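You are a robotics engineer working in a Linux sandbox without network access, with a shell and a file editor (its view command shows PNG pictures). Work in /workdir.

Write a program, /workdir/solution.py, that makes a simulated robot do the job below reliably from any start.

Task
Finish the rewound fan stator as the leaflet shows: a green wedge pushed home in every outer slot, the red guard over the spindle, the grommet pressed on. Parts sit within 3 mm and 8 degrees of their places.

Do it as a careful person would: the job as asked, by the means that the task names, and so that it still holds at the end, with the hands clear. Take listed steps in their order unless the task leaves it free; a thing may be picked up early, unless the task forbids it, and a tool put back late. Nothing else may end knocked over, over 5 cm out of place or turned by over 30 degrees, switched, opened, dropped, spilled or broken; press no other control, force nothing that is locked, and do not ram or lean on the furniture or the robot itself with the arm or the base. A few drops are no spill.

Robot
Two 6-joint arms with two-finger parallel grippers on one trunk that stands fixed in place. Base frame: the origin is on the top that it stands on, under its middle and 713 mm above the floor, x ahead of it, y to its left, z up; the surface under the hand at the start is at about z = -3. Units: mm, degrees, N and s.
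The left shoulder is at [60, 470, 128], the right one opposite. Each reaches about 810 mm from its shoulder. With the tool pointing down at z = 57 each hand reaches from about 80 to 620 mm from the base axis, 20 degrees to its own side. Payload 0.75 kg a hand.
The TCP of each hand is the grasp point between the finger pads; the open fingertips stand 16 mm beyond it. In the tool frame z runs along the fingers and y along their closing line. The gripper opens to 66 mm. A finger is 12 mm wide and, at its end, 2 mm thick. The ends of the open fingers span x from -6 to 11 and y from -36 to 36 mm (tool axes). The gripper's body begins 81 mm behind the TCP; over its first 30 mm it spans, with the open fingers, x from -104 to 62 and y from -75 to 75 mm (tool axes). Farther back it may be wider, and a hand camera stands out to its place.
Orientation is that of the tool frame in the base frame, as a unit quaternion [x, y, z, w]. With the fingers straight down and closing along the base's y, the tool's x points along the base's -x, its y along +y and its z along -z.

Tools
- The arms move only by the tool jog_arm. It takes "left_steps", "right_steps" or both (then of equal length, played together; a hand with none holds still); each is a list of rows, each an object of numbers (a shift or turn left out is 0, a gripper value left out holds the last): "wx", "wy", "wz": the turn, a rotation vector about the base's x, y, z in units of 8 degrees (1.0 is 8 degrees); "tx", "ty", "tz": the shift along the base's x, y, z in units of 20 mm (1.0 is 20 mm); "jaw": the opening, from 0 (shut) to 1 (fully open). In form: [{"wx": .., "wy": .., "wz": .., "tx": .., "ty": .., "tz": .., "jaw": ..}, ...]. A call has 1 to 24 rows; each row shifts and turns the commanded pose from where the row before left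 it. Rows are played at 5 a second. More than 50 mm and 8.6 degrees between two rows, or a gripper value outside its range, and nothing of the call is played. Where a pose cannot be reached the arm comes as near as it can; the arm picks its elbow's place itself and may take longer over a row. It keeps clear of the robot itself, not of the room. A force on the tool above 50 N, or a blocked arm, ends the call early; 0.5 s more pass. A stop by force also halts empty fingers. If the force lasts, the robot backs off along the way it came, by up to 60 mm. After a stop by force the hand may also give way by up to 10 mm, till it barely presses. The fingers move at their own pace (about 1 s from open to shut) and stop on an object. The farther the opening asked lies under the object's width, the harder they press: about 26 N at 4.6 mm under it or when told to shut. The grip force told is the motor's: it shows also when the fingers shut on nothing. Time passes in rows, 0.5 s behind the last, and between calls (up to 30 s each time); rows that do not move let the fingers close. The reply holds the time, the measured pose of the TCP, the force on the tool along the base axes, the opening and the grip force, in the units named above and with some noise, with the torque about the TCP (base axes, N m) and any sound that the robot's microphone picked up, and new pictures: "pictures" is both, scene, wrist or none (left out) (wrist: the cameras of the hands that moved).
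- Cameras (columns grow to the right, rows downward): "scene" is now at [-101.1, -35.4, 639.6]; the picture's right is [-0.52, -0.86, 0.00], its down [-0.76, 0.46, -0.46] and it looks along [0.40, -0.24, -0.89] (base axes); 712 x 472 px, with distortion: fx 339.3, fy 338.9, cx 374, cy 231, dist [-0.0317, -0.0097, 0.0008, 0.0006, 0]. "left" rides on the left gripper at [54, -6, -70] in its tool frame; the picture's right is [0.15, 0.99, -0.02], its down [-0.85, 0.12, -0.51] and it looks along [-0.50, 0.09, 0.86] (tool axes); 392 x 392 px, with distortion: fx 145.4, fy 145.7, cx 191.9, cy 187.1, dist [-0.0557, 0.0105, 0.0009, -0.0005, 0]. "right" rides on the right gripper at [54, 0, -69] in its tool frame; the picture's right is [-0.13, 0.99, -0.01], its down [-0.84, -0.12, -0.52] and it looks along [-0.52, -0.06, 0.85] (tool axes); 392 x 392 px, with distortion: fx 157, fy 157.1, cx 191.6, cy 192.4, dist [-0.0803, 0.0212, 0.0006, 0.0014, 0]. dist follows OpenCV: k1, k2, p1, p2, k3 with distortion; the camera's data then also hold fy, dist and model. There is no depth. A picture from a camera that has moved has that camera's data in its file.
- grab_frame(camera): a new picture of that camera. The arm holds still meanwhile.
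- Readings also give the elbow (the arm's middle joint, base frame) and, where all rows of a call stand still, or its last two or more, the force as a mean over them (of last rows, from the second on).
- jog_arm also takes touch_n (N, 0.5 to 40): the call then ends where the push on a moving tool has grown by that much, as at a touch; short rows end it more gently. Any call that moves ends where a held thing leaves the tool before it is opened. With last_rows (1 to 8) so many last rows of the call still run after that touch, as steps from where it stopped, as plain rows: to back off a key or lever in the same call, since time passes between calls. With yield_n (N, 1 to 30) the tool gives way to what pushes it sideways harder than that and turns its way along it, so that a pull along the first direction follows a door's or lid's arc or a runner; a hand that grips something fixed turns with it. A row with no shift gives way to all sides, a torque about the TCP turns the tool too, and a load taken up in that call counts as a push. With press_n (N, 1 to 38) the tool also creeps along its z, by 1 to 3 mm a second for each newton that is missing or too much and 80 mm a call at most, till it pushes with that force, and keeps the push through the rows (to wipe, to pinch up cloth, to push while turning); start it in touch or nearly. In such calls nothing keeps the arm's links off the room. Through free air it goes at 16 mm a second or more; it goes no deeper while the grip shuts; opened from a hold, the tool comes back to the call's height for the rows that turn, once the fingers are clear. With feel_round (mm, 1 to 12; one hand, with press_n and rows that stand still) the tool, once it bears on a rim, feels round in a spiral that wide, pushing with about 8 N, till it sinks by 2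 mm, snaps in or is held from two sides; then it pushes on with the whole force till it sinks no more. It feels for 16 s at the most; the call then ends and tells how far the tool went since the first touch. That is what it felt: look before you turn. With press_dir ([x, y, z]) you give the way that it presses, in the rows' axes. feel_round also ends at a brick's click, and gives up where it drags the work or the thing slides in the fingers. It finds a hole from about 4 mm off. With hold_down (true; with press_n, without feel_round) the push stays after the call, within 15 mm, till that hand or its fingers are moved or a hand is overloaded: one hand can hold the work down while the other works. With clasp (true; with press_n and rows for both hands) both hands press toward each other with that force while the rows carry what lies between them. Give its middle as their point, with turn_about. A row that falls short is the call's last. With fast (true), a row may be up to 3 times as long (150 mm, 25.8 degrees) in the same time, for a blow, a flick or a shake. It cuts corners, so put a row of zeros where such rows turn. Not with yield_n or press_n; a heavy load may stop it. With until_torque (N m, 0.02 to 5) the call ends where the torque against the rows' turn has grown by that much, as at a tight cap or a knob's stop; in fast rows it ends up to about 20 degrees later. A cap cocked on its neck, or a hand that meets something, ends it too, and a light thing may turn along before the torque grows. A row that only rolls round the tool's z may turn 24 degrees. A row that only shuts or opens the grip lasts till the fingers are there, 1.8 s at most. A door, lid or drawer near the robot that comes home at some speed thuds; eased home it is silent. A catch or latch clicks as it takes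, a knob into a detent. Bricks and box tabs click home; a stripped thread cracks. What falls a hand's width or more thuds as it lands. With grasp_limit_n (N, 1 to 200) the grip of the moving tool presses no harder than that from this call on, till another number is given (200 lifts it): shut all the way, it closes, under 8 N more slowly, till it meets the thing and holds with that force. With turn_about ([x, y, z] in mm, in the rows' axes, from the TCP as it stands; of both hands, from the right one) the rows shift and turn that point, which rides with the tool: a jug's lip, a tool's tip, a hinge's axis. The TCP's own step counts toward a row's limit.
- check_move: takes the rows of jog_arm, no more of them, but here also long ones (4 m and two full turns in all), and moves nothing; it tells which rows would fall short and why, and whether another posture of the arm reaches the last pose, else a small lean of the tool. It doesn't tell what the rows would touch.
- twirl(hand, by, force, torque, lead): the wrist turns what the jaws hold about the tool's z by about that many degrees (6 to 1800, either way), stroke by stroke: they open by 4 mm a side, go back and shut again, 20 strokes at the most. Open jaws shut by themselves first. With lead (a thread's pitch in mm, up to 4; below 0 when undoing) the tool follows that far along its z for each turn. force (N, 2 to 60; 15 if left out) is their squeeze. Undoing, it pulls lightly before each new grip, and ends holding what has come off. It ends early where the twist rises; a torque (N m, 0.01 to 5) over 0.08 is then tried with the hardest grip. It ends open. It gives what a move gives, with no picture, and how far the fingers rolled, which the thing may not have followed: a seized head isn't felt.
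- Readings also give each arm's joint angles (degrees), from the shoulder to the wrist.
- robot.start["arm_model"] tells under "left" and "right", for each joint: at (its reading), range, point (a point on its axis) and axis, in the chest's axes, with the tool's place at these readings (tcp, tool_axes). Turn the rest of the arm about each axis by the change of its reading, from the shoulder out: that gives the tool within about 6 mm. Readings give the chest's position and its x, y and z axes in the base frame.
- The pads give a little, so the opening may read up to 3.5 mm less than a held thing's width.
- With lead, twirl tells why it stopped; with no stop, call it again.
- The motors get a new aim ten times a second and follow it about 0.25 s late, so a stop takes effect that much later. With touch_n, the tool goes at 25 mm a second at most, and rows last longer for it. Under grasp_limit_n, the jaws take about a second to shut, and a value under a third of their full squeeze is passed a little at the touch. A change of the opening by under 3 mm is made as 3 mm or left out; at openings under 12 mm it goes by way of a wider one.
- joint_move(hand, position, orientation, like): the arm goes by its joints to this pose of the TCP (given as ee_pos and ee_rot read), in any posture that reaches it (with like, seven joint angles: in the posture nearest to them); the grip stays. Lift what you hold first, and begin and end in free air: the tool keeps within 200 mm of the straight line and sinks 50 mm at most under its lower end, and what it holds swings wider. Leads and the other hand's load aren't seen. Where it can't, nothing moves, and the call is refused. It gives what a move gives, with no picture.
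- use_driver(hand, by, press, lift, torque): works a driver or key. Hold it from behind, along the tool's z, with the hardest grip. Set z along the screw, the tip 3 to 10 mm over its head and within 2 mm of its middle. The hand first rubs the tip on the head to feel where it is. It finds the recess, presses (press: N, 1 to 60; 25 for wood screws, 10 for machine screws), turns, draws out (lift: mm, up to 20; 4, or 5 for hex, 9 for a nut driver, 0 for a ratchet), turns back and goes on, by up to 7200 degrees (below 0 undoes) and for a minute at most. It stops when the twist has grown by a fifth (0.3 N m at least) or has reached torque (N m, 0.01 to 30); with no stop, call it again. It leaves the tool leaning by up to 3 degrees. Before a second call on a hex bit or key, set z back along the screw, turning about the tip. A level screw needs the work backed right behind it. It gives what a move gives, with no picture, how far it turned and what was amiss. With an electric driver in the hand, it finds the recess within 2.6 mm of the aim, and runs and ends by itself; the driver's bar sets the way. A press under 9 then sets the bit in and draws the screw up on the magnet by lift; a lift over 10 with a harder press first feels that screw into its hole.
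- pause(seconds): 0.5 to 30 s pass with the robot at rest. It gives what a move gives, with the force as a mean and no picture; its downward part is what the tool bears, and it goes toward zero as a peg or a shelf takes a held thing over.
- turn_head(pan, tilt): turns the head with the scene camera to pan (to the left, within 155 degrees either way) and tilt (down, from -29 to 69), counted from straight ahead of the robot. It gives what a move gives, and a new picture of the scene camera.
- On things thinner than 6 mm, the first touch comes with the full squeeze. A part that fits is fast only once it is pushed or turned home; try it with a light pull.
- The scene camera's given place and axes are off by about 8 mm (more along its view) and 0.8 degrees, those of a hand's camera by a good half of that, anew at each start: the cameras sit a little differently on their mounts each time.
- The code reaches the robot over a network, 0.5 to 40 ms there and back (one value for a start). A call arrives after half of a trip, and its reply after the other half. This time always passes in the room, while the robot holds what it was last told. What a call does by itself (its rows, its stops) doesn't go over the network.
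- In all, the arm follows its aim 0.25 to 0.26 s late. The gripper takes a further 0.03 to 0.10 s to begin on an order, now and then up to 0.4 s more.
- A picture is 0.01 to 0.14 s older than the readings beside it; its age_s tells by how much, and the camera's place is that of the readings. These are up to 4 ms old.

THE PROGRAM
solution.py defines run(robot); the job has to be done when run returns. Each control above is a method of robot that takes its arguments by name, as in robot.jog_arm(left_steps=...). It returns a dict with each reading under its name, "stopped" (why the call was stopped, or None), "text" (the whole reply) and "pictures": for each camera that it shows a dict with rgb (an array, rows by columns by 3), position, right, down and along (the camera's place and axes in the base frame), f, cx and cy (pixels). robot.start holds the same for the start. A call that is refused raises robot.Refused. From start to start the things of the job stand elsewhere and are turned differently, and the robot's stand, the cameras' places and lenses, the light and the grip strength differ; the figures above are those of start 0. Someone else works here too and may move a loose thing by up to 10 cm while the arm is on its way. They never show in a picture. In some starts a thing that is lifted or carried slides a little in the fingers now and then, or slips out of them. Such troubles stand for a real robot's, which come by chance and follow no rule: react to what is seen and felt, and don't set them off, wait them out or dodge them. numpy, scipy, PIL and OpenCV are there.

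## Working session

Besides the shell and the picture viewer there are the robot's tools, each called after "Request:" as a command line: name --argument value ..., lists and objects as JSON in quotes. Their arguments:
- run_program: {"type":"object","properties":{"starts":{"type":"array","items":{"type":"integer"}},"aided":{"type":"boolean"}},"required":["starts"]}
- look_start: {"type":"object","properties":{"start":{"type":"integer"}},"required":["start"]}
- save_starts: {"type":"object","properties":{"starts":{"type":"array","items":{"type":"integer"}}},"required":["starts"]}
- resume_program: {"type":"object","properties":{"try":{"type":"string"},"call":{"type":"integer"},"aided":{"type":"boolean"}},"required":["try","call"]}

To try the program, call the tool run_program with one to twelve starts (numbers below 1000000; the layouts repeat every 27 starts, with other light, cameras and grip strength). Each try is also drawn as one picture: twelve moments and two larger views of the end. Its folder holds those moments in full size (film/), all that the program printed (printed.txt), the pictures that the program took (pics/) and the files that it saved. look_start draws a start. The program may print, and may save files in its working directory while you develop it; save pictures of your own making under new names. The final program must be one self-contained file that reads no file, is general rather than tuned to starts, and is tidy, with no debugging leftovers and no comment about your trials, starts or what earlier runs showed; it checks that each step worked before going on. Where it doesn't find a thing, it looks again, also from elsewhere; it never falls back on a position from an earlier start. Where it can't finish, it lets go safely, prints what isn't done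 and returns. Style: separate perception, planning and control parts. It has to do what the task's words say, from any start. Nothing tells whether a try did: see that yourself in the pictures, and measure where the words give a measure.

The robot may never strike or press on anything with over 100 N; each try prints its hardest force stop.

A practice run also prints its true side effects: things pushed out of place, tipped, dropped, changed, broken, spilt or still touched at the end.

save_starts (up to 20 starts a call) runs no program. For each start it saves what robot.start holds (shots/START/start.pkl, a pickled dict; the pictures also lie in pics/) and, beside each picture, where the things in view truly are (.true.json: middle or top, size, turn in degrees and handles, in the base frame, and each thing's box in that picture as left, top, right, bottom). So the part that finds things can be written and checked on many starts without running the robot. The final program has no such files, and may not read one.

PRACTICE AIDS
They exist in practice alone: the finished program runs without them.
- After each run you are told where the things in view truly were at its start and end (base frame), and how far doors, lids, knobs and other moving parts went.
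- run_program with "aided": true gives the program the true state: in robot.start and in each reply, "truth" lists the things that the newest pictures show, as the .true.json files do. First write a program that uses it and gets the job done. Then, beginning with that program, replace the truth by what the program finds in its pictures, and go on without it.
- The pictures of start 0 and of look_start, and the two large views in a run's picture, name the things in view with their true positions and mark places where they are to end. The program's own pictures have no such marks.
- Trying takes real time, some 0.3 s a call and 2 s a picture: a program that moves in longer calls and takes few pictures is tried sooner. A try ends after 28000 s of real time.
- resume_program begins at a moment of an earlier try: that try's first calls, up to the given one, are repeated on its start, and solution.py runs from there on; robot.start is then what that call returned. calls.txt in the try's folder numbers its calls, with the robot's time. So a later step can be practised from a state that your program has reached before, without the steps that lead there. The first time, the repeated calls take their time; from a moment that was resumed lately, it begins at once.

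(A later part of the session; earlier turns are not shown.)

```bash
cd /workdir && cat src/a_head.py src/d_plan.py src/e_control.py
```

```text
"""Finish a rewound fan stator: twelve slot wedges, then the red guard, then the grommet.

Lengths are in mm, angles in radians unless they pass through DEG, poses are 4 x 4 matrices.
The parts of this file: geometry, perception, planning, control, and the job itself.
"""
import collections
import contextlib
import functools
import itertools

import cv2
import numpy as np
from scipy import ndimage
from scipy.spatial.transform import Rotation

DEG = np.pi / 180
X_AXIS, Y_AXIS, Z_AXIS = np.eye(3)


class Trouble(Exception):
    """A step did not work out; the job decides whether to try it again."""


# ======================================================================================
# Geometry
# ======================================================================================

def turn(vector):
    """Rotation matrix of a rotation vector."""
    return cv2.Rodrigues(np.asarray(vector, float))[0]


def turn_vector(matrix):
    return Rotation.from_matrix(matrix[:3, :3]).as_rotvec()


def pose(place=(0, 0, 0), axes=np.eye(3)):
    matrix = np.eye(4)
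    matrix[:3, :3], matrix[:3, 3] = axes, place
    return matrix


def nudge(twist):
    """The pose for a shift (first three numbers) and a turn (last three)."""
    return pose(twist[:3], turn(twist[3:]))


def flat_pose(x, y, z, yaw):
    return pose((x, y, z), turn(Z_AXIS * yaw))


def inverse(matrix):
    return pose(-matrix[:3, 3] @ matrix[:3, :3], matrix[:3, :3].T)


def apply(matrix, points):
    return np.asarray(points, float) @ matrix[:3, :3].T + matrix[:3, 3]


def nudged(matrix, twist, pivot):
    """A pose shifted along its own axes and turned about one of its own points."""
    return matrix @ pose(pivot) @ nudge(twist) @ pose(-np.asarray(pivot))


def raised(matrix, height):
    return pose(Z_AXIS * height) @ matrix


def difference(goal, now):
    """Shift and turn, along the outer axes, that lead from one pose to another."""
    return np.r_[goal[:3, 3] - now[:3, 3], turn_vector(goal[:3, :3] @ now[:3, :3].T)]


def unit(vectors):
    return vectors / (np.linalg.norm(vectors, axis=-1, keepdims=True) + 1e-12)


def wrap(angle, period=2 * np.pi):
    return (angle + period / 2) % period - period / 2


def tilt_of(matrix):
    """Angle between a pose's own z axis and the vertical."""
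    return np.arccos(np.clip(matrix[2, 2], -1, 1))


def gap_to_rod(points, frame, length):
    """Distance of points from the first stretch of a frame's z axis."""
    local = apply(inverse(frame), points)
    local[..., 2] -= np.clip(local[..., 2], 0, length)
    return np.linalg.norm(local, axis=-1)


def ring(count, phase=0.0):
    angles = phase + np.arange(count) * 2 * np.pi / count
    return np.c_[np.cos(angles), np.sin(angles), np.zeros(count)]


RoundShape = collections.namedtuple("RoundShape", "name radius rim height waist bore tint home grip squeeze push")


class Kit:
    """Shapes of the work at scale 1; the scale at hand is measured from the pictures.

    The board's frame has its origin on the board's top under the spindle, x along the
    board towards the robot's right and y away from the robot.
    """
    BOARD_HALF, BOARD_THICK, BOARD_EDGE = (254.8, 68.05), 8.25, -0.65
    RACKS = [(x, y) for x in (-130.0, 130.0) for y in (-20.0, 20.0)]
    RACK_HALF, RACK_TOP, RACK_PITCH = (42.8, 10.0), 11.1, 32.0
    CORE_RADIUS, CORE_FOOT, CORE_TOP, COIL_TOP = 60.0, 28.7, 45.9, 51.2
    BOSS_RADIUS = 28.0
    HOLES, HOLE_RADIUS = 18.65 * ring(6, 12 * DEG), 4.0
    HUB_RADIUS, SPINDLE_RADIUS, BORE_RADIUS, SPINDLE_TOP = 9.0, 7.2, 4.3, 95.8
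    SLOT_ANGLES, SLOT_RADIUS = (15 + 30 * np.arange(12)) * DEG, 55.6
    WEDGE_LENGTH, WEDGE_WIDTH, WEDGE_THICK = 31.0, 5.6, 2.3
    TAPER_LENGTH, NOSE_WIDTH, NOSE_THICK = 2.5, 3.2, 1.0
    WEDGE_HOME = 26.0
    GUARD = RoundShape("guard", radius=25.4, rim=(1.25, 2.8), height=15.7, waist=12.6, bore=9.55,
                       tint=(1, -1.3, 0), home=CORE_TOP, grip=8.0, squeeze=200, push=8)
    GROMMET = RoundShape("grommet", radius=10.93, rim=(0.75, 12.1), height=13.55, waist=10.9, bore=2.87,
                         tint=(-1, 0, 0), home=86.3, grip=4.5, squeeze=9, push=26)


class Fingers:
    """Outline of one finger in the tool's frame; y counts outward from half the opening."""
    FRONT = np.array([8.4, 0.0, 16.0])
    BACK = np.array([-1.2, 0.0, 16.0])
    OUTER = np.array([8.4, 1.5, 16.0])
    OUTER_RISE = np.array([0.19, 0.45, -1.0])
    BACK_RISE = np.array([-0.37, 0.11, -1.0])
    KNUCKLE = np.array([27.0, 10.0, -44.0])
    TIP = np.array([3.6, 0.0, 16.0])
    FULL_OPENING = 66.0

    @staticmethod
    def placed(points, side, opening):
        return (np.asarray(points) + Y_AXIS * opening / 2) * (1, side, 1)


class Chain:
    """Kinematics of one arm as its motors read it."""
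    MOVING, STRAIGHTEST_ELBOW = [0, 1, 3, 4, 5, 6], 22 * DEG

    def __init__(self, start, side):
        model, chest = start["arm_model"][side], np.array(start["chest position"])
        self.side = side
        self.rest = np.array(model["at"])[self.MOVING] * DEG
        self.limits = (np.array(model["range"])[self.MOVING] + (3, -3)) * DEG
        self.limits[2, 0] = self.STRAIGHTEST_ELBOW
        self.points = np.array(model["point"])[self.MOVING] + chest
        self.axes = unit(np.array(model["axis"])[self.MOVING])
        tool_axes = Rotation.from_matrix(np.array(model["tool_axes"]).T).as_matrix()
        self.tool = pose(model["tcp"] + chest, tool_axes)

    def _links(self, joints):
        moved, axes, points = np.eye(4), [], []
        for axis, point, angle in zip(self.axes, self.points, joints - self.rest):
            axes.append(moved[:3, :3] @ axis)
            points.append(apply(moved, point))
            spin = turn(axis * angle)
            moved = moved @ pose(point - spin @ point, spin)
        return moved @ self.tool, np.array(axes), np.array(points)

    def forward(self, joints):
        return self._links(joints)[0]

    def jacobian(self, joints, point=(0, 0, 0)):
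        tool, axes, points = self._links(joints)
        return np.vstack([np.cross(axes, apply(tool, point) - points).T, axes.T])

    def gravity(self, joints):
        """Torque (N m) of the arm's own weight on each joint."""
        tool, axes, points = self._links(joints)
        masses = [(0.8, (points[1] + points[2]) / 2, 2), (0.75, (points[2] + points[4]) / 2, 3),
                  (1.0, points[4] + 90 * tool[:3, 2], 6)]
        torque = np.zeros(6)
        for mass, centre, carried in masses:
            lever = (centre - points[:carried]) * mass * 9.81e-3
            torque[:carried] += lever[:, 0] * axes[:carried, 1] - lever[:, 1] * axes[:carried, 0]
        return torque

    def _first_guess(self, goal):
        way = apply(goal, -200 * Z_AXIS) - self.points[0]
        joints = np.r_[np.arctan2(way[1], way[0]), np.array([20, 85, 0, 75, 0]) * DEG]
        across = goal[:3, 1] @ self.forward(joints)[:3, :3]
        joints[5] = np.arctan2(-across[0], across[1])
        return joints

    def solve(self, goal, joints=None):
        """Joints, near the given ones if any, that put the tool at the goal, or None."""
        joints = self._first_guess(goal) if joints is None else joints
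        for _ in range(30):
            error = difference(goal, self.forward(joints))
            if np.abs(error).max() < 1e-5:
                return joints
            step = np.linalg.lstsq(self.jacobian(joints), error, rcond=None)[0]
            joints = joints + step * min(1.0, 0.4 / np.abs(step).max())
            joints = np.clip(joints, self.limits[:, 0], self.limits[:, 1])
        return None

    def joints_of(self, reading):
        """The joint readings, sharpened by the finer reading of the tool's pose."""
        joints = np.array(reading[self.side + "_joint angles"])[self.MOVING] * DEG
        weights = np.repeat([1 / 0.08, 1 / 0.0007], 3)
        error = difference(self.pose_of(reading), self.forward(joints)) * weights
        system = np.vstack([self.jacobian(joints) * weights[:, None], np.eye(6) / 0.001])
        return joints + np.linalg.lstsq(system, np.r_[error, np.zeros(6)], rcond=None)[0]

    def pose_of(self, reading):
        axes = Rotation.from_quat(reading[self.side + "_ee_rot"]).as_matrix()
        return pose(reading[self.side + "_ee_pos"], axes)


# ======================================================================================
# Planning
# ======================================================================================

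UPSIDE_DOWN = np.diag([-1.0, 1.0, -1.0])
Grasp = collections.namedtuple("Grasp", "cost tool opening")


def tool_at(tip, yaw, pitch=0.0, roll=0.0):
    """Pose of a tool with its fingertips at a place, leaning from straight down."""
    axes = turn(Z_AXIS * yaw) @ UPSIDE_DOWN @ turn(X_AXIS * roll) @ turn(Y_AXIS * pitch)
    return pose(tip, axes) @ pose(-Fingers.TIP)


def heading(direction):
    return np.arctan2(direction[1], direction[0])


def gap_to_post(points, centre, radius, top):
    beyond = np.c_[np.hypot(*(points[:, :2] - centre[:2]).T) - radius, points[:, 2] - top]
    return np.linalg.norm(np.maximum(beyond, 0), axis=1) + np.minimum(beyond.max(1), 0)


def gap_to_block(points, centre, half, top):
    beyond = np.c_[np.abs(points[:, :2] - centre) - half, points[:, 2] - top]
    return np.linalg.norm(np.maximum(beyond, 0), axis=1) + np.minimum(beyond.max(1), 0)


@functools.lru_cache(maxsize=64)
def hand_outline(opening):
    """Points on the outside of fingers, gripper and wrist, in the tool's frame."""
    def frame(xs, ys, z, spacing):
        x, y = (np.linspace(*span, 2 + int((span[1] - span[0]) / spacing)) for span in (xs, ys))
        return [(a, b, z) for a in x for b in y if a in xs or b in ys]

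    finger = []
    for rise in np.r_[0:30:3, 30:97:6]:
        outer = 1.7 + 0.46 * rise if rise < 50 else 42
        finger += frame((-1.5 - 0.36 * min(rise, 60), 8.5 + (0.19 if rise < 50 else 0.3) * rise),
                        (0, outer), Fingers.TIP[2] - rise, 4 + rise / 6)
    body = frame((-104, 62), (-75, 75), -81, 25) + frame((-104, 62), (-75, 75), -111, 40)
    body += frame((-60, 30), (-40, 40), -81, 25) + frame((-50, 50), (-50, 50), -200, 50)
    return np.vstack([Fingers.placed(finger, 1, opening), Fingers.placed(finger, -1, opening), body])


class Bench:
    """Where everything is, in the board's frame."""
    LEAFLET_FOOT, LEAFLET_NORMAL = np.array([0, 90.0, -8.0]), unit(np.array([0, -0.81, 0.59]))
    MAST_RADIUS = 45.0

    def __init__(self, tracker):
        self.tracker = tracker
        self.loose_wedges, self.round_parts = [], {}
        self.slotted, self.fitted = {}, {}

    @property
    def wedges(self):
        return self.loose_wedges + [self.slot(*each) for each in self.slotted.items()]

    def slot(self, number, height):
        """Pose of a wedge in line with a slot, its nose at a height of the kit."""
        return (self.tracker.stator @ flat_pose(0, 0, 0, Kit.SLOT_ANGLES[number] - np.pi / 2)
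                @ pose(np.array([0, Kit.SLOT_RADIUS, height]) * self.tracker.scale))

    def spindle(self, height):
        return raised(self.tracker.stator, height * self.tracker.scale)

    def stands_free(self, wedge):
        return ground_height(*wedge[:2, 3] / self.tracker.scale) <= 0

    def gaps(self, points, except_for=None):
        """Distance of each point from the nearest thing."""
        scale, middle = self.tracker.scale, self.tracker.stator[:3, 3]
        gaps = [points[:, 2] + Kit.BOARD_THICK * scale,
                (points - self.LEAFLET_FOOT) @ self.LEAFLET_NORMAL,
                gap_to_post(points, inverse(self.tracker.board)[:3, 3], self.MAST_RADIUS, 1e3),
                gap_to_post(points, middle, Kit.CORE_RADIUS * scale, Kit.COIL_TOP * scale),
                gap_to_post(points, middle, Kit.HUB_RADIUS * scale, (Kit.SPINDLE_TOP + 4 * len(self.fitted)) * scale),
                scale * gap_to_block(points / scale, (0, 0), Kit.BOARD_HALF, 0)]
        gaps += [scale * gap_to_block(points / scale, rack, Kit.RACK_HALF, Kit.RACK_TOP)
                 for rack in Kit.RACKS]
        gaps += [gap_to_rod(points, wedge, Kit.WEDGE_LENGTH * scale - 2) - 3
                 for wedge in self.wedges if wedge is not except_for]
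        gaps += [gap_to_post(points, part[:3, 3], shape.radius * scale, part[2, 3] + shape.height * scale)
                 for shape, part in self.round_parts.items() if part is not except_for]
        return np.min(gaps, 0)


class Planner:
    """Chooses grasps, ways of holding a part over its seat, and routes."""
    RISE, STRIDE, ROUTE_ROOM, GRASP_ROOM = 12.0, 30.0, 10.0, 3.5

    def __init__(self, tracker, bench):
        self.tracker, self.bench, self.chain = tracker, bench, tracker.chain

    def room(self, tool, opening, load=(), except_for=None):
        """Least gap round the hand and its load, less what a slight lean could take of it."""
        points = np.vstack([hand_outline(round(opening)), *load])
        allowance = 0.04 * np.maximum(Fingers.TIP[2] - points[:, 2], 0)
        return (self.bench.gaps(apply(tool, points), except_for) - allowance).min()

    def best(self, options, except_for=None):
        """The reachable grasp that is cheapest once tight spots count too."""
        best = Grasp(np.inf, None, None)
        for grasp in sorted(options, key=lambda option: option.cost):
            if grasp.cost >= best.cost:
                break
            room = min(self.room(raised(grasp.tool, height), grasp.opening, (), except_for)
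                       for height in (0, 12))
            cost = grasp.cost + 2 * max(self.GRASP_ROOM - room, 0) ** 2
            joints = self.tracker.joints_for(grasp.tool) if cost < best.cost and room > -3 else None
            if joints is not None:
                spare = np.abs(joints[:, None] - self.chain.limits).min() / DEG
                cost += 0.2 * abs(joints[5]) + (max(12 - spare, 0) / 6) ** 2
                cost += (max(50 - joints[2] / DEG, 0) / 8) ** 2
                if cost < best.cost:
                    best = grasp._replace(cost=cost)
                    info = cost, room, joints / DEG  #D
        if best.tool is None:
            raise Trouble("no pose of the hand is both clear and within reach")
        say('  best', *info, best.opening, best.tool[:3, 2])  #D
        return best

    def grasp_standing_wedge(self, wedge, depth):
        """By the faces of its head. One that stands free may be squared up by the fingers."""
        tip = apply(wedge, Z_AXIS * (Kit.WEDGE_LENGTH * self.tracker.scale - depth))
        free = self.bench.stands_free(wedge)
        options = [Grasp((skew / 14) ** 2 + (pitch / 6) ** 2 + (roll / (4 if free else 1.5)) ** 2 + (12 - opening) / 3,
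                         tool_at(tip, heading(wedge[:3, 0]) + (flip + skew) * DEG, pitch * DEG, roll * DEG), opening)
                   for flip, skew, pitch, roll, opening in itertools.product(
                       (0, 180), (0, 15, -15, 30, -30, 45, -45) if free else (0,),
                       (0, 6, -6, 12, -12, 20, -20), (0, 3, -3, 6, -6, 10, -10, 15, -15), (12, 9))]
< truncated lines 347-370 >
...or holding a part there."""
        seats = [raised(seat @ flat_pose(0, 0, 0, yaw), 10) for yaw in yaws]
        return raised(self.best([Grasp(0, each @ inverse(held), opening) for each in seats]).tool @ held, -10)

    def touch(self, place, yaws, opening):
        """Pose of the tool with its fingertips on a place."""
        tips = inverse(tool_at((0, 0, 0), 0))
        return self.present(place, tips, yaws, opening) @ inverse(tips)

    def within_reach(self, tool):
        """Joints for a pose, leaning the tool outward about its fingertips as far as needed."""
        tip = apply(tool, Fingers.TIP)
        axis = unit(np.cross(tip - apply(inverse(self.tracker.board), self.chain.points[0]), Z_AXIS))
        for lean in np.arange(0, 50, 1.5) * DEG:
            joints = self.tracker.joints_for(pose(tip, turn(axis * lean) @ tool[:3, :3]) @ pose(-Fingers.TIP))
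            if joints is not None:
                return joints
        raise Trouble("a place is out of the arm's reach")

    def line(self, start, goal, stride):
        """Joints that take the fingertips from one pose to another on a straight line."""
        start, goal = start @ pose(Fingers.TIP), goal @ pose(Fingers.TIP)
        way = difference(goal, start)
        count = 1 + int(max(np.linalg.norm(way[:3]) / stride, np.linalg.norm(way[3:]) / (5 * DEG)))
        return [self.within_reach(pose(start[:3, 3] + part * way[:3], turn(part * way[3:]) @ start[:3, :3])
                                  @ pose(-Fingers.TIP)) for part in np.arange(1, count + 1) / count]

    def route(self, joints, goal, opening, load=()):
        """Joints that lead up as far as needed, across, and down to the goal."""
        start, best_room, best = self.tracker.tool(joints), -10.0, None
        for height in max(start[2, 3], goal[2, 3]) + self.RISE * np.arange(16):
            first, last = (raised(end, height - end[2, 3]) for end in (start, goal))
            ends = self.within_reach(first), self.within_reach(last)
            count = 1 + int(max(np.linalg.norm(last[:3, 3] - first[:3, 3]) / self.STRIDE,
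                                np.abs(ends[1] - ends[0]).max() / (7 * DEG)))
            room = min(self.room(self.tracker.tool(each), opening, load)
                       for each in np.linspace(*ends, 3 * count + 1))
            if room > best_room + 1:
                best_room, best = room, (first, np.linspace(*ends, count + 1), last)
            if best_room >= min(self.ROUTE_ROOM, 2.0 * count - 4):
                break
        if best is None:
            raise Trouble("there is no clear way for the hand")
        first, across, last = best
        say('  route', round(best_room, 1), round(first[2, 3]))  #D
        return self.line(start, first, self.RISE), list(across), self.line(last, goal, self.RISE)
# ======================================================================================
# Control
# ======================================================================================

class Stopped(Trouble):
    """The robot itself ended a move early."""


class Arm:
    """One arm, steered joint by joint so that sag and friction can be allowed for."""
    STIFFNESS = np.array([43.0, 265.0, 227.0, 78.0, 37.0, 10.4]) * 1e3
    MOST_ROWS, ROW, GRAIN = 24, np.repeat([20.0, 8 * DEG], 3), np.repeat([0.1, 0.01 * DEG], 3)

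    def __init__(self, robot, side):
        self.robot, self.side, self.chain = robot, side, Chain(robot.start, side)
        self.learned, self.snaps = np.zeros((2, 6)), 0
        self._note(robot.start)
        self.command, self.sent = self.joints, self.chain.forward(self.joints)

    def _note(self, reading):
        self.reading, self.joints = reading, self.chain.joints_of(reading)
        self.opening = reading[self.side + "_opening"]
        heard = reading["text"].partition("heard:")[2]
        self.snaps += "snap" in heard or "click" in heard

    def pin_command(self):
        """Restate the commanded pose, so that errors don't add up over many relative rows."""
        self.sent[:3, 3] = self.sent[:3, 3].round(1)
        with contextlib.suppress(self.robot.Refused):
            self._note(self.robot.joint_move(
                hand=self.side, position=self.sent[:3, 3].tolist(),
                orientation=Rotation.from_matrix(self.sent[:3, :3]).as_quat().tolist(),
                like=list(self.reading[self.side + "_joint angles"])))

    def lead(self, joints, ways):
        """How far the command must lead joints that go up (1), down (-1) or stay (0)."""
        load = self.chain.gravity(joints)[1]
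        middle = np.array([0, -0.3 - 0.165 * load, -0.2, 0, 0, 0]) * DEG
        half = np.array([0.15, 0.42 + 0.095 * load, 0.38, 0.15, 0.25, 0.17]) * DEG
        low, high = middle - half + self.learned[0], middle + half + self.learned[1]
        return (high + low) / 2 + ways * np.maximum(high - low, 0) / 2

    def _rows_to(self, goal):
        """Rows in the robot's own resolution; what rounding leaves over goes into the next."""
        rows, way = [], difference(goal, self.sent) / self.ROW
        for left in range(1 + int(max(np.linalg.norm(way[:3]) / 2.4, np.linalg.norm(way[3:]) / 1.05)), 0, -1):
            step = np.round(difference(goal, self.sent) / left / self.GRAIN) * self.GRAIN
            self.sent = pose(self.sent[:3, 3] + step[:3], turn(step[3:]) @ self.sent[:3, :3])
            rows.append(dict(zip(("tx", "ty", "tz", "wx", "wy", "wz"), (step / self.ROW).tolist())))
        return rows

    def send(self, commands, opening=None, jaws_from=0, rests=2, **options):
        """Play joint commands, one a row, and let the arm come to rest."""
        rows = [row for command in commands for row in self._rows_to(self.chain.forward(command))]
        rows += [{"tx": 0.0}] * rests
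        if opening is not None:
            rows[jaws_from] = dict(rows[jaws_from], jaw=float(np.clip(opening / Fingers.FULL_OPENING, 0, 1)))
        while rows:
            batch, rows = rows[:self.MOST_ROWS], rows[self.MOST_ROWS:]
            self._note(self.robot.jog_arm(**{self.side + "_steps": batch}, **({} if rows else options)))
            if self.reading["stopped"]:
                self.command, self.sent = self.joints, self.chain.forward(self.joints)
                raise Stopped(self.reading["stopped"])
        if len(commands):
            self.command = commands[-1]

    def follow(self, path, **options):
        """Move along joint readings, easing into the last, and learn from the miss there."""
        path = [self.joints, *path]
        path = [later for earlier, later in zip(path, path[1:]) if np.abs(later - earlier).max() > 1e-4]
        path = [self.joints] * 2 + path
        path[-1:] = [path[-1] + rest * (path[-2] - path[-1]) for rest in (0.4, 0.1, 0)]
        steps = np.diff(path[1:], axis=0)
        ways = np.sign(steps) * (np.abs(steps) > 0.02 * np.abs(steps).max(1, keepdims=True))
        self.send([joints + self.lead(joints, way) for joints, way in zip(path[2:], ways)], **options)
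        swept = (path[-1] - path[-min(len(path), 6)]) * ways[-1] > 1 * DEG
        say('   follow', ways[-1] * swept, (path[-1] - self.joints) / DEG)  #D
        self.learn(path[-1], ways[-1] * swept, 0.15)

    def learn(self, goal, ways, rate):
        miss = rate * np.clip(goal - self.joints, -0.5 * DEG, 0.5 * DEG)
        self.learned = np.clip(self.learned + miss * [ways < 0, ways > 0], -0.5 * DEG, 0.5 * DEG)

    def shift(self, step, rows=2):
        """Move some joints a little, while the others go slack."""
        goal = self.joints + step
        self.send(np.linspace(self.command, goal + self.lead(goal, np.sign(step)), rows + 1)[1:])

    def relax(self):
        """Take the tension out of the joints, where they stand."""
        self.shift(np.zeros(6), rows=4)


class Hand:
    """The working arm, moved by true poses in the board's frame."""
    JUMP = np.array([0.17, 0.0, 0.3, 0.42, 0.3, 0.4]) * DEG
    SHOULDER = np.eye(6)[1]
    SUBSETS = np.array(list(itertools.product((0, 1), (1,), *[(0, 1)] * 4)))

    def __init__(self, arm, tracker, planner):
        self.arm, self.tracker, self.planner = arm, tracker, planner
        self.held = self.load = self.taken_from = None

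    @property
    def pose(self):
        return self.tracker.tool(self.arm.joints)

    def picture(self):
        if self.arm.side not in self.arm.reading["pictures"]:
            self.arm.send([], rests=1, pictures="wrist")
        picture = Picture(self.arm.reading["pictures"][self.arm.side], self.arm.chain, self.arm.reading)
        self.tracker.place(picture)
        return picture

    def take(self, held, load):
        """Note a part's pose in the tool's frame, and points on its outside in its own."""
        self.held, self.load, self.taken_from = held, load, self.pose @ held

    def let_go(self, opening, height, **options):
        self.arm.relax()
        self.set_jaws(opening, grasp_limit_n=200)
        self.held = None
        self.lift(height, **options)

    def travel(self, goal, **options):
        load = [] if self.held is None else [apply(self.held, self.load)]
        opening = max(self.arm.opening, options.get("opening", 0))
        up, across, down = self.planner.route(self.arm.joints, goal, opening, load)
        self.arm.follow(up + across + down, jaws_from=len(up) - 1, **options)

    def slide(self, goal, stride, **options):
        self.arm.follow(self.planner.line(self.pose, goal, stride), **options)

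    def lift(self, height, stride=4.0, **options):
        self.slide(raised(self.pose, height), stride, **options)

    def set_jaws(self, opening, **options):
        self.arm.send([], opening=opening, rests=4, **options)

    def miss(self, goal, point):
        """Shift of a point of the tool, and turn, still needed to be at the goal (base axes)."""
        board = self.tracker.board
        return difference(board @ goal @ pose(point), board @ self.pose @ pose(point))

    def over(self, goal, point, height):
        """The pose from which lowering the shoulder alone brings the point down to the goal."""
        joints = self.planner.within_reach(goal)
        return self.tracker.tool(joints + self.SHOULDER * height / self.arm.chain.jacobian(joints, point)[2, 1])

    def aim(self, goal, point, within):
        """Set the joints so that lowering the shoulder alone lands the point at the goal.

        Sticky joints move in jumps, so the few are chosen whose jumps add up best.
        """
        weights = 1 / np.r_[0.2, 0.2, 0.02, [0.8 * DEG] * 3]
        for attempt in range(10):
            slopes = self.arm.chain.jacobian(self.arm.joints, point) * weights[:, None]
            wanted, choices = self.miss(goal, point) * weights, []
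            off = np.hypot(*((wanted - slopes[:, 1] * wanted[2] / slopes[2, 1]) / weights)[:2])
            say('   aim', round(off, 2))  #D
            if off < within * (1 + 0.08 * attempt):
                return
            for used in self.SUBSETS[1:]:
                step = np.linalg.lstsq(slopes * used, wanted, rcond=None)[0]
                step = np.sign(step) * np.maximum(np.abs(step), self.JUMP) * used
                scatter = ((0.3 * slopes * self.JUMP * used) ** 2).sum()
                choices.append((((wanted - slopes @ step) ** 2).sum() + scatter, step))
            step = min(choices, key=lambda choice: choice[0])[1] * (1 - self.SHOULDER)
            before = self.arm.joints
            self.arm.shift(step - 0.2 * self.JUMP * np.sign(step))
            self.arm.learn(before + step, np.sign(step), 0.2)
            say('   shift', step / DEG, (self.arm.joints - before) / DEG)  #D

    def lower(self, goal, point, tries=1):
        """Lower the point to the goal's height by the shoulder alone, which keeps the aim."""
        for attempt in range(tries):
            drop = self.miss(goal, point)[2]
            step = self.SHOULDER * drop / self.arm.chain.jacobian(self.arm.joints, point)[2, 1]
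            if drop > -0.6:
                return
            if attempt:
                self.arm.send(np.linspace(self.arm.command, self.arm.command + step, 4)[1:])
            else:
                self.arm.shift(step, rows=4 + int(-drop / 1.5))

    def reach(self, goal, within):
        """Bring the fingertips down to the goal from just above it."""
        for attempt in range(4):
            self.slide(self.over(goal, Fingers.TIP, 8), 3.0)
            self.aim(goal, Fingers.TIP, within)
            self.lower(raised(goal, 0.2), Fingers.TIP, tries=5)
            miss = self.miss(goal, Fingers.TIP)
            say('  reached', miss[:3])  #D
            if max(np.hypot(*miss[:2]), abs(miss[2])) < within + 1 + 0.3 * attempt:
                return
        raise Trouble("the hand doesn't come to rest where it should")

    def press(self, goal, point, force):
        """Head for a goal just below, leaning on the point with this much force (N) to spare."""
        joints = self.planner.within_reach(goal)
        slopes = self.arm.chain.jacobian(joints, point)
        ways = np.clip(np.linalg.solve(slopes, -np.eye(6)[2]) / (0.02 * DEG), -1, 1)
        far = np.abs(joints - self.arm.joints) > 0.6 * DEG
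        ways[far] = np.sign(joints - self.arm.joints)[far]
        command = joints + self.arm.lead(joints, ways) - force * slopes[2] / Arm.STIFFNESS
        self.arm.send(np.linspace(self.arm.command, command, 4)[1:])

    def push(self, goal, point, force, most_force, stride=1.6):
        """Push straight down to the goal, harder only while the point stalls, until a snap.

        Returns how far short of the goal it ended and whether something snapped home.
        """
        goal = pose(apply(goal, point), self.pose[:3, :3]) @ pose(-point)
        short, snaps = -self.miss(goal, point)[2], self.arm.snaps
        for _ in range(120):
            if short < 0.5 or force > most_force or np.hypot(*self.miss(goal, point)[:2]) > 7:
                break
            try:
                self.press(raised(goal, max(short - stride, -0.5)), point, force)
            except Stopped:
                most_force = 0
            before, short = short, -self.miss(goal, point)[2]
            say('   push', round(force, 1), self.miss(goal, point)[:3], self.arm.reading['right_mean force'], self.arm.opening)  #D
            if self.arm.snaps > snaps:
                return short, True
            if before - short < 0.6:
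                force += min(1.0 + 0.15 * force, 3.0)
            elif before - short > stride + 0.6:
                force *= 0.6
        return short, False

    def enter(self, mouth, point, depth, most_force):
        """Aim a point at an opening and feed it in lightly. False if it lands on the rim."""
        self.aim(mouth, point, 0.55)
        self.lower(raised(mouth, -0.7), point)
        say('  lowered', self.miss(mouth, point)[:3])  #D
        return self.push(raised(mouth, -depth), point, 0.5, most_force)[0] < 2
```

Request:
run_program --starts '[30,31,33,34,35,37,38,44]' --aided true

```text
start 30: the program ran to its end; ended at 870 s after 413 calls; force stops 0; side effects: none; picture: runs/020_start30/film.png
truly, at the start (base frame, mm): red guard disc middle [294.0, 17.0, 12.0], turned 68.0 degrees; black rubber grommet middle [284.0, -436.0, 11.0], turned 80.0 degrees; green slot wedge middle [269.0, -114.0, 20.0], turned 93.0 degrees; green slot wedge middle [249.0, -90.0, 20.0], turned -96.0 degrees; green slot wedge middle [249.0, -31.0, 20.0], turned 122.0 degrees; green slot wedge middle [291.0, -123.0, 20.0], turned 99.0 degrees; green slot wedge middle [291.0, -90.0, 20.0], turned 84.0 degrees; green slot wedge middle [298.0, -35.0, 20.0], turned -84.0 degrees; green slot wedge middle [242.0, -310.0, 20.0], turned 108.0 degrees; rewound fan stator middle [271.0, -227.0, 58.0], turned -90.0 degrees; stator leaflet middle [474.0, -221.0, 121.0], turned -90.0 degrees; wedging board middle [271.0, -227.0, 15.0], turned -90.0 degrees
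truly, at the end (base frame, mm): red guard disc middle [271.0, -226.0, 60.0], turned 54.0 degrees; black rubber grommet middle [271.0, -227.0, 102.0], turned 126.0 degrees; green slot wedge middle [255.0, -170.0, 49.0], turned 106.0 degrees; green slot wedge middle [256.0, -284.0, 48.0], turned -105.0 degrees; green slot wedge middle [214.0, -212.0, 48.0], turned 166.0 degrees; green slot wedge middle [214.0, -243.0, 49.0], turned -165.0 degrees; green slot wedge middle [230.0, -269.0, 49.0], turned -134.0 degrees; green slot wedge middle [229.0, -186.0, 49.0], turned -45.0 degrees; green slot wedge middle [328.0, -241.0, 48.0], turned 166.0 degrees; green slot wedge middle [312.0, -185.0, 49.0], turned 46.0 degrees; green slot wedge middle [327.0, -211.0, 49.0], turned -164.0 degrees; green slot wedge middle [313.0, -268.0, 49.0], turned 136.0 degrees; rewound fan stator middle [271.0, -227.0, 58.0], turned -89.0 degrees; wedging board middle [271.0, -227.0, 15.0], turned -90.0 degrees; stator leaflet middle [474.0, -221.0, 121.0], turned -90.0 degrees; red side cutters middle [682.0, -187.0, 5.0], turned 45.0 degrees
truly, parts that move: red side cutters handle turns from 0 (shut) to 38 (open) degrees: -0 at the start, -0 to -0 on the way, -0 at the end
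[1.1, 1.4, 1.3, 1.6, 1.1, 0.7, 0.8, 1.4, 0.3, 1.2, 2.5, 0.9]

start 31: the program ran to its end; ended at 910 s after 443 calls; force stops 0; side effects: none; picture: runs/020_start31/film.png
truly, at the start (base frame, mm): red guard disc middle [322.0, 30.0, 10.0], turned 60.0 degrees; black rubber grommet middle [212.0, -416.0, 9.0], turned -132.0 degrees; green slot wedge middle [308.0, -108.0, 18.0], turned 53.0 degrees; green slot wedge middle [249.0, -293.0, 18.0], turned -103.0 degrees; green slot wedge middle [229.0, -336.0, 18.0], turned -115.0 degrees; green slot wedge middle [262.0, -359.0, 18.0], turned -107.0 degrees; green slot wedge middle [275.0, -294.0, 18.0], turned -125.0 degrees; green slot wedge middle [269.0, -326.0, 18.0], turned 123.0 degrees; stator leaflet middle [481.0, -200.0, 122.0], turned -94.0 degrees; rewound fan stator middle [278.0, -190.0, 56.0], turned -94.0 degrees; wedging board middle [278.0, -190.0, 13.0], turned -94.0 degrees
truly, at the end (base frame, mm): red guard disc middle [278.0, -190.0, 58.0], turned 44.0 degrees; black rubber grommet middle [278.0, -190.0, 101.0], turned -101.0 degrees; green slot wedge middle [239.0, -145.0, 46.0], turned 129.0 degrees; green slot wedge middle [220.0, -201.0, 46.0], turned -170.0 degrees; green slot wedge middle [258.0, -245.0, 46.0], turned 70.0 degrees; green slot wedge middle [222.0, -170.0, 46.0], turned 160.0 degrees; green slot wedge middle [233.0, -228.0, 47.0], turned -140.0 degrees; green slot wedge middle [267.0, -132.0, 47.0], turned -80.0 degrees; green slot wedge middle [333.0, -210.0, 46.0], turned -19.0 degrees; green slot wedge middle [323.0, -152.0, 46.0], turned 40.0 degrees; green slot wedge middle [336.0, -179.0, 46.0], turned -169.0 degrees; rewound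 fan stator middle [278.0, -190.0, 56.0], turned -95.0 degrees; wedging board middle [278.0, -190.0, 13.0], turned -94.0 degrees; stator leaflet middle [481.0, -200.0, 122.0], turned -94.0 degrees
[0.1, 0.7, 0.1, 0.4, 0.5, -0.2, 2.1, 1.3, 1.2, 0.7, 2.2, 1.0]

start 33: the program ran to its end; ended at 942 s after 436 calls; force stops 0; side effects: none; picture: runs/020_start33/film.png
truly, at the start (base frame, mm): red guard disc middle [201.0, 133.0, 15.0], turned -17.0 degrees; black rubber grommet middle [215.0, -355.0, 14.0], turned -25.0 degrees; green slot wedge middle [177.0, -7.0, 24.0], turned 97.0 degrees; green slot wedge middle [191.0, 23.0, 24.0], turned 67.0 degrees; green slot wedge middle [174.0, 84.0, 24.0], turned 81.0 degrees; green slot wedge middle [236.0, -27.0, 24.0], turned 105.0 degrees; green slot wedge middle [237.0, 28.0, 24.0], turned -113.0 degrees; green slot wedge middle [218.0, 66.0, 24.0], turned 91.0 degrees; green slot wedge middle [159.0, -223.0, 24.0], turned 84.0 degrees; green slot wedge middle [163.0, -301.0, 24.0], turned 92.0 degrees; green slot wedge middle [251.0, -210.0, 24.0], turned -98.0 degrees; stator leaflet middle [408.0, -104.0, 127.0], turned -87.0 degrees; rewound fan stator middle [205.0, -116.0, 64.0], turned -87.0 degrees; wedging board middle [205.0, -116.0, 18.0], turned -87.0 degrees
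truly, at the end (base frame, mm): red guard disc middle [205.0, -115.0, 66.0], turned -33.0 degrees; black rubber grommet middle [205.0, -115.0, 111.0], turned 4.0 degrees; green slot wedge middle [163.0, -162.0, 53.0], turned -132.0 degrees; green slot wedge middle [247.0, -69.0, 54.0], turned 48.0 degrees; green slot wedge middle [186.0, -56.0, 54.0], turned 108.0 degrees; green slot wedge middle [264.0, -97.0, 54.0], turned -162.0 degrees; green slot wedge middle [218.0, -55.0, 53.0], turned 78.0 degrees; green slot wedge middle [192.0, -176.0, 54.0], turned 78.0 degrees; green slot wedge middle [251.0, -157.0, 53.0], turned 138.0 degrees; green slot wedge middle [146.0, -135.0, 53.0], turned 18.0 degrees; green slot wedge middle [224.0, -175.0, 54.0], turned 108.0 degrees; green slot wedge middle [266.0, -129.0, 54.0], turned -12.0 degrees; green slot wedge middle [144.0, -102.0, 54.0], turned 168.0 degrees; green slot wedge middle [159.0, -74.0, 53.0], turned -42.0 degrees; rewound fan stator middle [205.0, -115.0, 64.0], turned -87.0 degrees; wedging board middle [205.0, -115.0, 18.0], turned -87.0 degrees
Setback: the guard is no longer where it lay
[3.6, -0.3, 1.8, 2.6, 2.7, -0.1, 1.3, 1.6, 2.6, 28.2, 1.6, 3.1]

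start 34: the program ran to its end; ended at 999 s after 491 calls; force stops 0; side effects: none; picture: runs/020_start34/film.png
truly, at the start (base frame, mm): red guard disc middle [290.0, 93.0, 13.0], turned -77.0 degrees; black rubber grommet middle [303.0, -362.0, 12.0], turned -52.0 degrees; green slot wedge middle [279.0, -56.0, 21.0], turned -102.0 degrees; green slot wedge middle [270.0, -6.0, 21.0], turned 93.0 degrees; green slot wedge middle [268.0, 27.0, 21.0], turned -91.0 degrees; green slot wedge middle [326.0, -28.0, 21.0], turned -89.0 degrees; green slot wedge middle [325.0, 1.0, 21.0], turned -78.0 degrees; green slot wedge middle [316.0, 43.0, 21.0], turned 86.0 degrees; green slot wedge middle [268.0, -255.0, 21.0], turned 95.0 degrees; green slot wedge middle [284.0, -277.0, 21.0], turned -84.0 degrees; green slot wedge middle [339.0, -234.0, 21.0], turned -59.0 degrees; green slot wedge middle [325.0, -275.0, 21.0], turned 95.0 degrees; green slot wedge middle [317.0, -329.0, 21.0], turned 102.0 degrees; rewound fan stator middle [297.0, -140.0, 58.0], turned -87.0 degrees; stator leaflet middle [485.0, -169.0, 124.0], turned -85.0 degrees; wedging board middle [297.0, -140.0, 16.0], turned -87.0 degrees
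truly, at the end (base frame, mm): red guard disc middle [296.0, -140.0, 60.0], turned -96.0 degrees; black rubber grommet middle [296.0, -140.0, 102.0], turned -25.0 degrees; green slot wedge middle [352.0, -126.0, 48.0], turned 15.0 degrees; green slot wedge middle [255.0, -181.0, 48.0], turned -135.0 degrees; green slot wedge middle [281.0, -196.0, 48.0], turned -105.0 degrees; green slot wedge middle [337.0, -99.0, 48.0], turned 45.0 degrees; green slot wedge middle [281.0, -84.0, 48.0], turned -75.0 degrees; green slot wedge middle [337.0, -181.0, 48.0], turned 136.0 degrees; green slot wedge middle [240.0, -155.0, 48.0], turned 15.0 degrees; green slot wedge middle [255.0, -99.0, 48.0], turned -45.0 degrees; green slot wedge middle [352.0, -155.0, 48.0], turned -14.0 degrees; green slot wedge middle [240.0, -125.0, 48.0], turned 165.0 degrees; rewound fan stator middle [296.0, -140.0, 58.0], turned -90.0 degrees; wedging board middle [296.0, -140.0, 16.0], turned -87.0 degrees; stator leaflet middle [485.0, -169.0, 124.0], turned -85.0 degrees
[0.6, 1.9, 2.6, 4.2, 3.1, 1.7, 1.2, 2.3, 1.5, 1.4, 18.0, 7.7]

start 35: the program ran to its end; ended at 972 s after 486 calls; force stops 0; side effects: none; picture: runs/020_start35/film.png
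truly, at the start (base frame, mm): red guard disc middle [249.0, 94.0, 17.0], turned 142.0 degrees; black rubber grommet middle [279.0, -411.0, 16.0], turned -130.0 degrees; green slot wedge middle [257.0, -54.0, 26.0], turned 113.0 degrees; green slot wedge middle [266.0, -238.0, 26.0], turned 82.0 degrees; green slot wedge middle [242.0, -289.0, 26.0], turned -64.0 degrees; green slot wedge middle [261.0, -329.0, 26.0], turned -88.0 degrees; green slot wedge middle [288.0, -262.0, 26.0], turned -71.0 degrees; green slot wedge middle [287.0, -281.0, 26.0], turned 94.0 degrees; green slot wedge middle [297.0, -346.0, 26.0], turned 96.0 degrees; rewound fan stator middle [276.0, -148.0, 66.0], turned -88.0 degrees; stator leaflet middle [480.0, -135.0, 127.0], turned -88.0 degrees; wedging board middle [276.0, -148.0, 20.0], turned -88.0 degrees
truly, at the end (base frame, mm): red guard disc middle [276.0, -148.0, 68.0], turned 113.0 degrees; black rubber grommet middle [276.0, -148.0, 112.0], turned -84.0 degrees; green slot wedge middle [215.0, -135.0, 56.0], turned -13.0 degrees; green slot wedge middle [234.0, -194.0, 56.0], turned -132.0 degrees; green slot wedge middle [257.0, -89.0, 56.0], turned 108.0 degrees; green slot wedge middle [217.0, -167.0, 56.0], turned -162.0 degrees; green slot wedge middle [262.0, -209.0, 55.0], turned -103.0 degrees; green slot wedge middle [318.0, -102.0, 55.0], turned -132.0 degrees; green slot wedge middle [322.0, -190.0, 56.0], turned -42.0 degrees; green slot wedge middle [230.0, -106.0, 55.0], turned -41.0 degrees; green slot wedge middle [335.0, -130.0, 55.0], turned 18.0 degrees; green slot wedge middle [337.0, -162.0, 56.0], turned 168.0 degrees; rewound fan stator middle [276.0, -148.0, 66.0], turned -88.0 degrees; wedging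 board middle [276.0, -148.0, 20.0], turned -88.0 degrees; stator leaflet middle [480.0, -135.0, 127.0], turned -88.0 degrees; red side cutters middle [686.0, -95.0, 8.0], turned 47.0 degrees
truly, parts that move: red side cutters handle turns from 0 (shut) to 38 (open) degrees: -0 at the start, -0 to -0 on the way, -0 at the end
[-0.1, 0.7, 1.1, 0.5, 0.1, -0.2, 1.5, 0.8, 1.3, 1.6, 1.5, 0.7]

start 37: the program ran to its end; ended at 930 s after 429 calls; force stops 0; side effects: none; picture: runs/020_start37/film.png
truly, at the start (base frame, mm): red guard disc middle [247.0, 86.0, 15.0], turned 90.0 degrees; black rubber grommet middle [228.0, -384.0, 14.0], turned 40.0 degrees; green slot wedge middle [227.0, -53.0, 23.0], turned -91.0 degrees; green slot wedge middle [242.0, -20.0, 23.0], turned 66.0 degrees; green slot wedge middle [228.0, 17.0, 23.0], turned -98.0 degrees; green slot wedge middle [288.0, -48.0, 23.0], turned 56.0 degrees; green slot wedge middle [272.0, -19.0, 23.0], turned -84.0 degrees; green slot wedge middle [281.0, 31.0, 23.0], turned -65.0 degrees; green slot wedge middle [207.0, -286.0, 23.0], turned -83.0 degrees; green slot wedge middle [205.0, -307.0, 23.0], turned -114.0 degrees; stator leaflet middle [452.0, -160.0, 124.0], turned -91.0 degrees; rewound fan stator middle [248.0, -163.0, 63.0], turned -91.0 degrees; wedging board middle [248.0, -163.0, 18.0], turned -91.0 degrees
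truly, at the end (base frame, mm): red guard disc middle [248.0, -162.0, 65.0], turned 74.0 degrees; black rubber grommet middle [248.0, -162.0, 110.0], turned 69.0 degrees; green slot wedge middle [188.0, -177.0, 54.0], turned 14.0 degrees; green slot wedge middle [265.0, -103.0, 53.0], turned 74.0 degrees; green slot wedge middle [230.0, -221.0, 54.0], turned -106.0 degrees; green slot wedge middle [292.0, -119.0, 53.0], turned 44.0 degrees; green slot wedge middle [203.0, -205.0, 53.0], turned 44.0 degrees; green slot wedge middle [233.0, -102.0, 53.0], turned -76.0 degrees; green slot wedge middle [308.0, -147.0, 52.0], turned 14.0 degrees; green slot wedge middle [307.0, -179.0, 53.0], turned -16.0 degrees; green slot wedge middle [291.0, -207.0, 53.0], turned 134.0 degrees; green slot wedge middle [188.0, -145.0, 53.0], turned 164.0 degrees; green slot wedge middle [205.0, -118.0, 53.0], turned 134.0 degrees; green slot wedge middle [262.0, -222.0, 53.0], turned 104.0 degrees; rewound fan stator middle [248.0, -162.0, 63.0], turned -91.0 degrees; wedging board middle [248.0, -162.0, 18.0], turned -91.0 degrees
truly, parts that move: red side cutters handle turns from 0 (shut) to 38 (open) degrees: -0 at the start, -0 to -0 on the way, -0 at the end
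Setback: the guard is no longer where it lay
[1.0, 0.2, 1.2, 1.3, 1.4, 0.9, 1.3, 1.2, 2.0, 2.2, 1.3, 1.9]

start 38: the program ran to its end; ended at 904 s after 434 calls; force stops 0; side effects: none; picture: runs/020_start38/film.png
truly, at the start (base frame, mm): red guard disc middle [248.0, 62.0, 16.0], turned 46.0 degrees; black rubber grommet middle [269.0, -434.0, 15.0], turned 73.0 degrees; green slot wedge middle [256.0, -99.0, 25.0], turned 71.0 degrees; green slot wedge middle [230.0, -41.0, 25.0], turned 100.0 degrees; green slot wedge middle [241.0, -7.0, 25.0], turned -84.0 degrees; green slot wedge middle [301.0, -47.0, 25.0], turned 96.0 degrees; green slot wedge middle [278.0, -4.0, 25.0], turned -74.0 degrees; green slot wedge middle [233.0, -338.0, 25.0], turned 71.0 degrees; green slot wedge middle [230.0, -384.0, 25.0], turned 101.0 degrees; green slot wedge middle [271.0, -345.0, 25.0], turned 74.0 degrees; rewound fan stator middle [276.0, -191.0, 65.0], turned -91.0 degrees; stator leaflet middle [479.0, -190.0, 122.0], turned -91.0 degrees; wedging board middle [276.0, -191.0, 19.0], turned -91.0 degrees
truly, at the end (base frame, mm): red guard disc middle [276.0, -191.0, 67.0], turned 31.0 degrees; black rubber grommet middle [276.0, -191.0, 111.0], turned 120.0 degrees; green slot wedge middle [321.0, -148.0, 54.0], turned 44.0 degrees; green slot wedge middle [261.0, -131.0, 55.0], turned -76.0 degrees; green slot wedge middle [231.0, -234.0, 55.0], turned 44.0 degrees; green slot wedge middle [258.0, -251.0, 55.0], turned 74.0 degrees; green slot wedge middle [233.0, -146.0, 55.0], turned -46.0 degrees; green slot wedge middle [336.0, -176.0, 55.0], turned -166.0 degrees; green slot wedge middle [335.0, -208.0, 54.0],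 turned 164.0 degrees; green slot wedge middle [216.0, -206.0, 55.0], turned 14.0 degrees; green slot wedge middle [319.0, -236.0, 55.0], turned 133.0 degrees; green slot wedge middle [216.0, -174.0, 54.0], turned 164.0 degrees; rewound fan stator middle [276.0, -191.0, 65.0], turned -91.0 degrees; wedging board middle [276.0, -191.0, 19.0], turned -91.0 degrees; stator leaflet middle [479.0, -190.0, 122.0], turned -91.0 degrees; red side cutters middle [688.0, -161.0, 8.0], turned 44.0 degrees
truly, parts that move: red side cutters handle turns from 0 (shut) to 38 (open) degrees: -0 at the start, -0 to -0 on the way, -0 at the end
[1.1, 1.4, 1.2, 2.4, 1.3, 1.6, 2.1, 2.7, 1.6, 3.0, 2.6, 2.4]

start 44: the program ran to its end; ended at 970 s after 463 calls; force stops 0; side effects: none; picture: runs/020_start44/film.png
truly, at the start (base frame, mm): red guard disc middle [164.0, 144.0, 9.0], turned 2.0 degrees; black rubber grommet middle [261.0, -306.0, 8.0], turned 33.0 degrees; green slot wedge middle [208.0, -15.0, 17.0], turned -64.0 degrees; green slot wedge middle [197.0, 41.0, 17.0], turned -78.0 degrees; green slot wedge middle [192.0, 88.0, 17.0], turned 101.0 degrees; green slot wedge middle [256.0, 31.0, 17.0], turned 98.0 degrees; green slot wedge middle [237.0, 50.0, 17.0], turned -73.0 degrees; green slot wedge middle [221.0, 105.0, 17.0], turned -62.0 degrees; green slot wedge middle [248.0, -189.0, 17.0], turned -77.0 degrees; green slot wedge middle [237.0, -220.0, 17.0], turned -57.0 degrees; green slot wedge middle [257.0, -271.0, 17.0], turned -90.0 degrees; green slot wedge middle [268.0, -187.0, 17.0], turned -72.0 degrees; green slot wedge middle [295.0, -212.0, 17.0], turned -84.0 degrees; green slot wedge middle [291.0, -259.0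, 17.0], turned -44.0 degrees; rewound fan stator middle [246.0, -85.0, 54.0], turned -78.0 degrees; stator leaflet middle [444.0, -37.0, 122.0], turned -78.0 degrees
truly, at the end (base frame, mm): red guard disc middle [246.0, -84.0, 56.0], turned -28.0 degrees; black rubber grommet middle [246.0, -85.0, 97.0], turned 49.0 degrees; green slot wedge middle [244.0, -142.0, 44.0], turned -92.0 degrees; green slot wedge middle [189.0, -83.0, 44.0], turned -2.0 degrees; green slot wedge middle [248.0, -28.0, 44.0], turned 88.0 degrees; green slot wedge middle [277.0, -36.0, 45.0], turned -122.0 degrees; green slot wedge middle [195.0, -112.0, 44.0], turned 28.0 degrees; green slot wedge middle [216.0, -133.0, 45.0], turned -122.0 degrees; green slot wedge middle [197.0, -54.0, 45.0], turned -32.0 degrees; green slot wedge middle [303.0, -87.0, 44.0], turned -1.0 degrees; green slot wedge middle [273.0, -136.0, 44.0], turned -62.0 degrees; green slot wedge middle [297.0, -58.0, 44.0], turned 28.0 degrees; green slot wedge middle [219.0, -34.0, 44.0], turned -62.0 degrees; green slot wedge middle [295.0, -115.0, 44.0], turned -32.0 degrees; rewound fan stator middle [246.0, -85.0, 54.0], turned -77.0 degrees; wedging board middle [246.0, -85.0, 12.0], turned -78.0 degrees
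[0.3, 0.4, -0.1, 0.5, 1.9, 1.0, -0.3, 0.9, -0.4, -0.1, 1.1, 0.6]
```

```bash
cd /workdir && python dev/sum.py 020 && cat dev/sum.py
```

```text
020_start30 t ['grommet', '789.8'] low 0.7/1.1 rim [] pushed 1.9 1.8 1.4 1.5 1.3 0.6 2.1 1.1 0.5 1.7 2.0 0.3 -0.3! -0.4 yaw 0.16
020_start31 t ['grommet', '836.8'] low 0.6/1.1 rim [] pushed 0.4 1.6 0.3 1.0 0.3 0.7 1.6 -0.3 1.3 0.3 1.4 0.2 -0.4! 0.3 yaw -0.45
020_start33 t ['grommet', '875.9'] low 0.7/1.3 rim [] pushed 2.8 1.6 2.0 1.8 2.2 0.9 2.1 0.8 1.1 0.3 0.8 1.5 -0.3! 0.2 yaw 0.24
      349 TROUBLE the guard is no longer where it lay
020_start34 t ['grommet', '920.2'] low 0.6/1.2 rim [] pushed -0.3 0.8 0.6 1.5 2.3 0.8 1.5 0.6 0.9 -0.1 -0.4 1.8 0.2! 0.7 yaw -2.81
020_start35 t ['grommet', '887.5'] low 0.8/1.5 rim [] pushed 1.4 2.4 1.4 1.0 0.4 1.6 2.0 1.5 2.0 2.1 1.9 0.5 -0.4! 0.6 yaw 0.33
020_start37 t ['grommet', '861.8'] low 0.7/1.3 rim [] pushed 2.9 1.7 1.7 1.3 1.9 1.8 1.5 1.8 2.1 3.4 2.0 2.0 -0.2! 0.4 yaw -0.32
      339 TROUBLE the guard is no longer where it lay
020_start38 t ['grommet', '826.8'] low 0.6/1.2 rim [] pushed 1.6 2.2 0.1 2.2 0.4 1.6 1.2 1.9 2.1 2.2 1.8 1.2 -0.5! 0.1 yaw -0.08
020_start44 t ['grommet', '903.1'] low 0.7/1.6 rim [] pushed 0.6 0.4 -0.1 1.1 1.5 1.7 -0.4 0.1 -0.3 -0.9 0.8 -1.3 -0.2! 0.4 yaw 0.69
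import sys,glob,re,numpy as np
for r in sorted(glob.glob(f'runs/{sys.argv[1]}_*'),key=lambda r:int(r.split('start')[1])):
    T=open(r+'/out.txt').read().splitlines(); g=lambda k:[l for l in T if k in l]
    vec=lambda l:np.array(re.findall(r'\[([^\]]*)\]',l)[-1].split(),float)
    low=[np.hypot(*vec(l)[:2]) for l in g(' lowered')] or [0]
    P=[l.split() for l in g(' pushed')]
    yaw=[vec(l)[1] for l in g(' look')] or [0]
    print(r[5:],'t',g('STEP')[-1].split()[2:] if g('STEP') else '','low %.1f/%.1f'%(np.mean(low),max(low)),'rim',[l.split()[0] for l in g(' RIM')],'pushed',' '.join(p[2]+('' if p[3]=='True' else '!') for p in P),'yaw',yaw[-1])
    for l in T:
        if re.search('TROUBLE|STOPPED|HEARD|LOST|pressed|NOTE',l): print('     ',l[:150])
```

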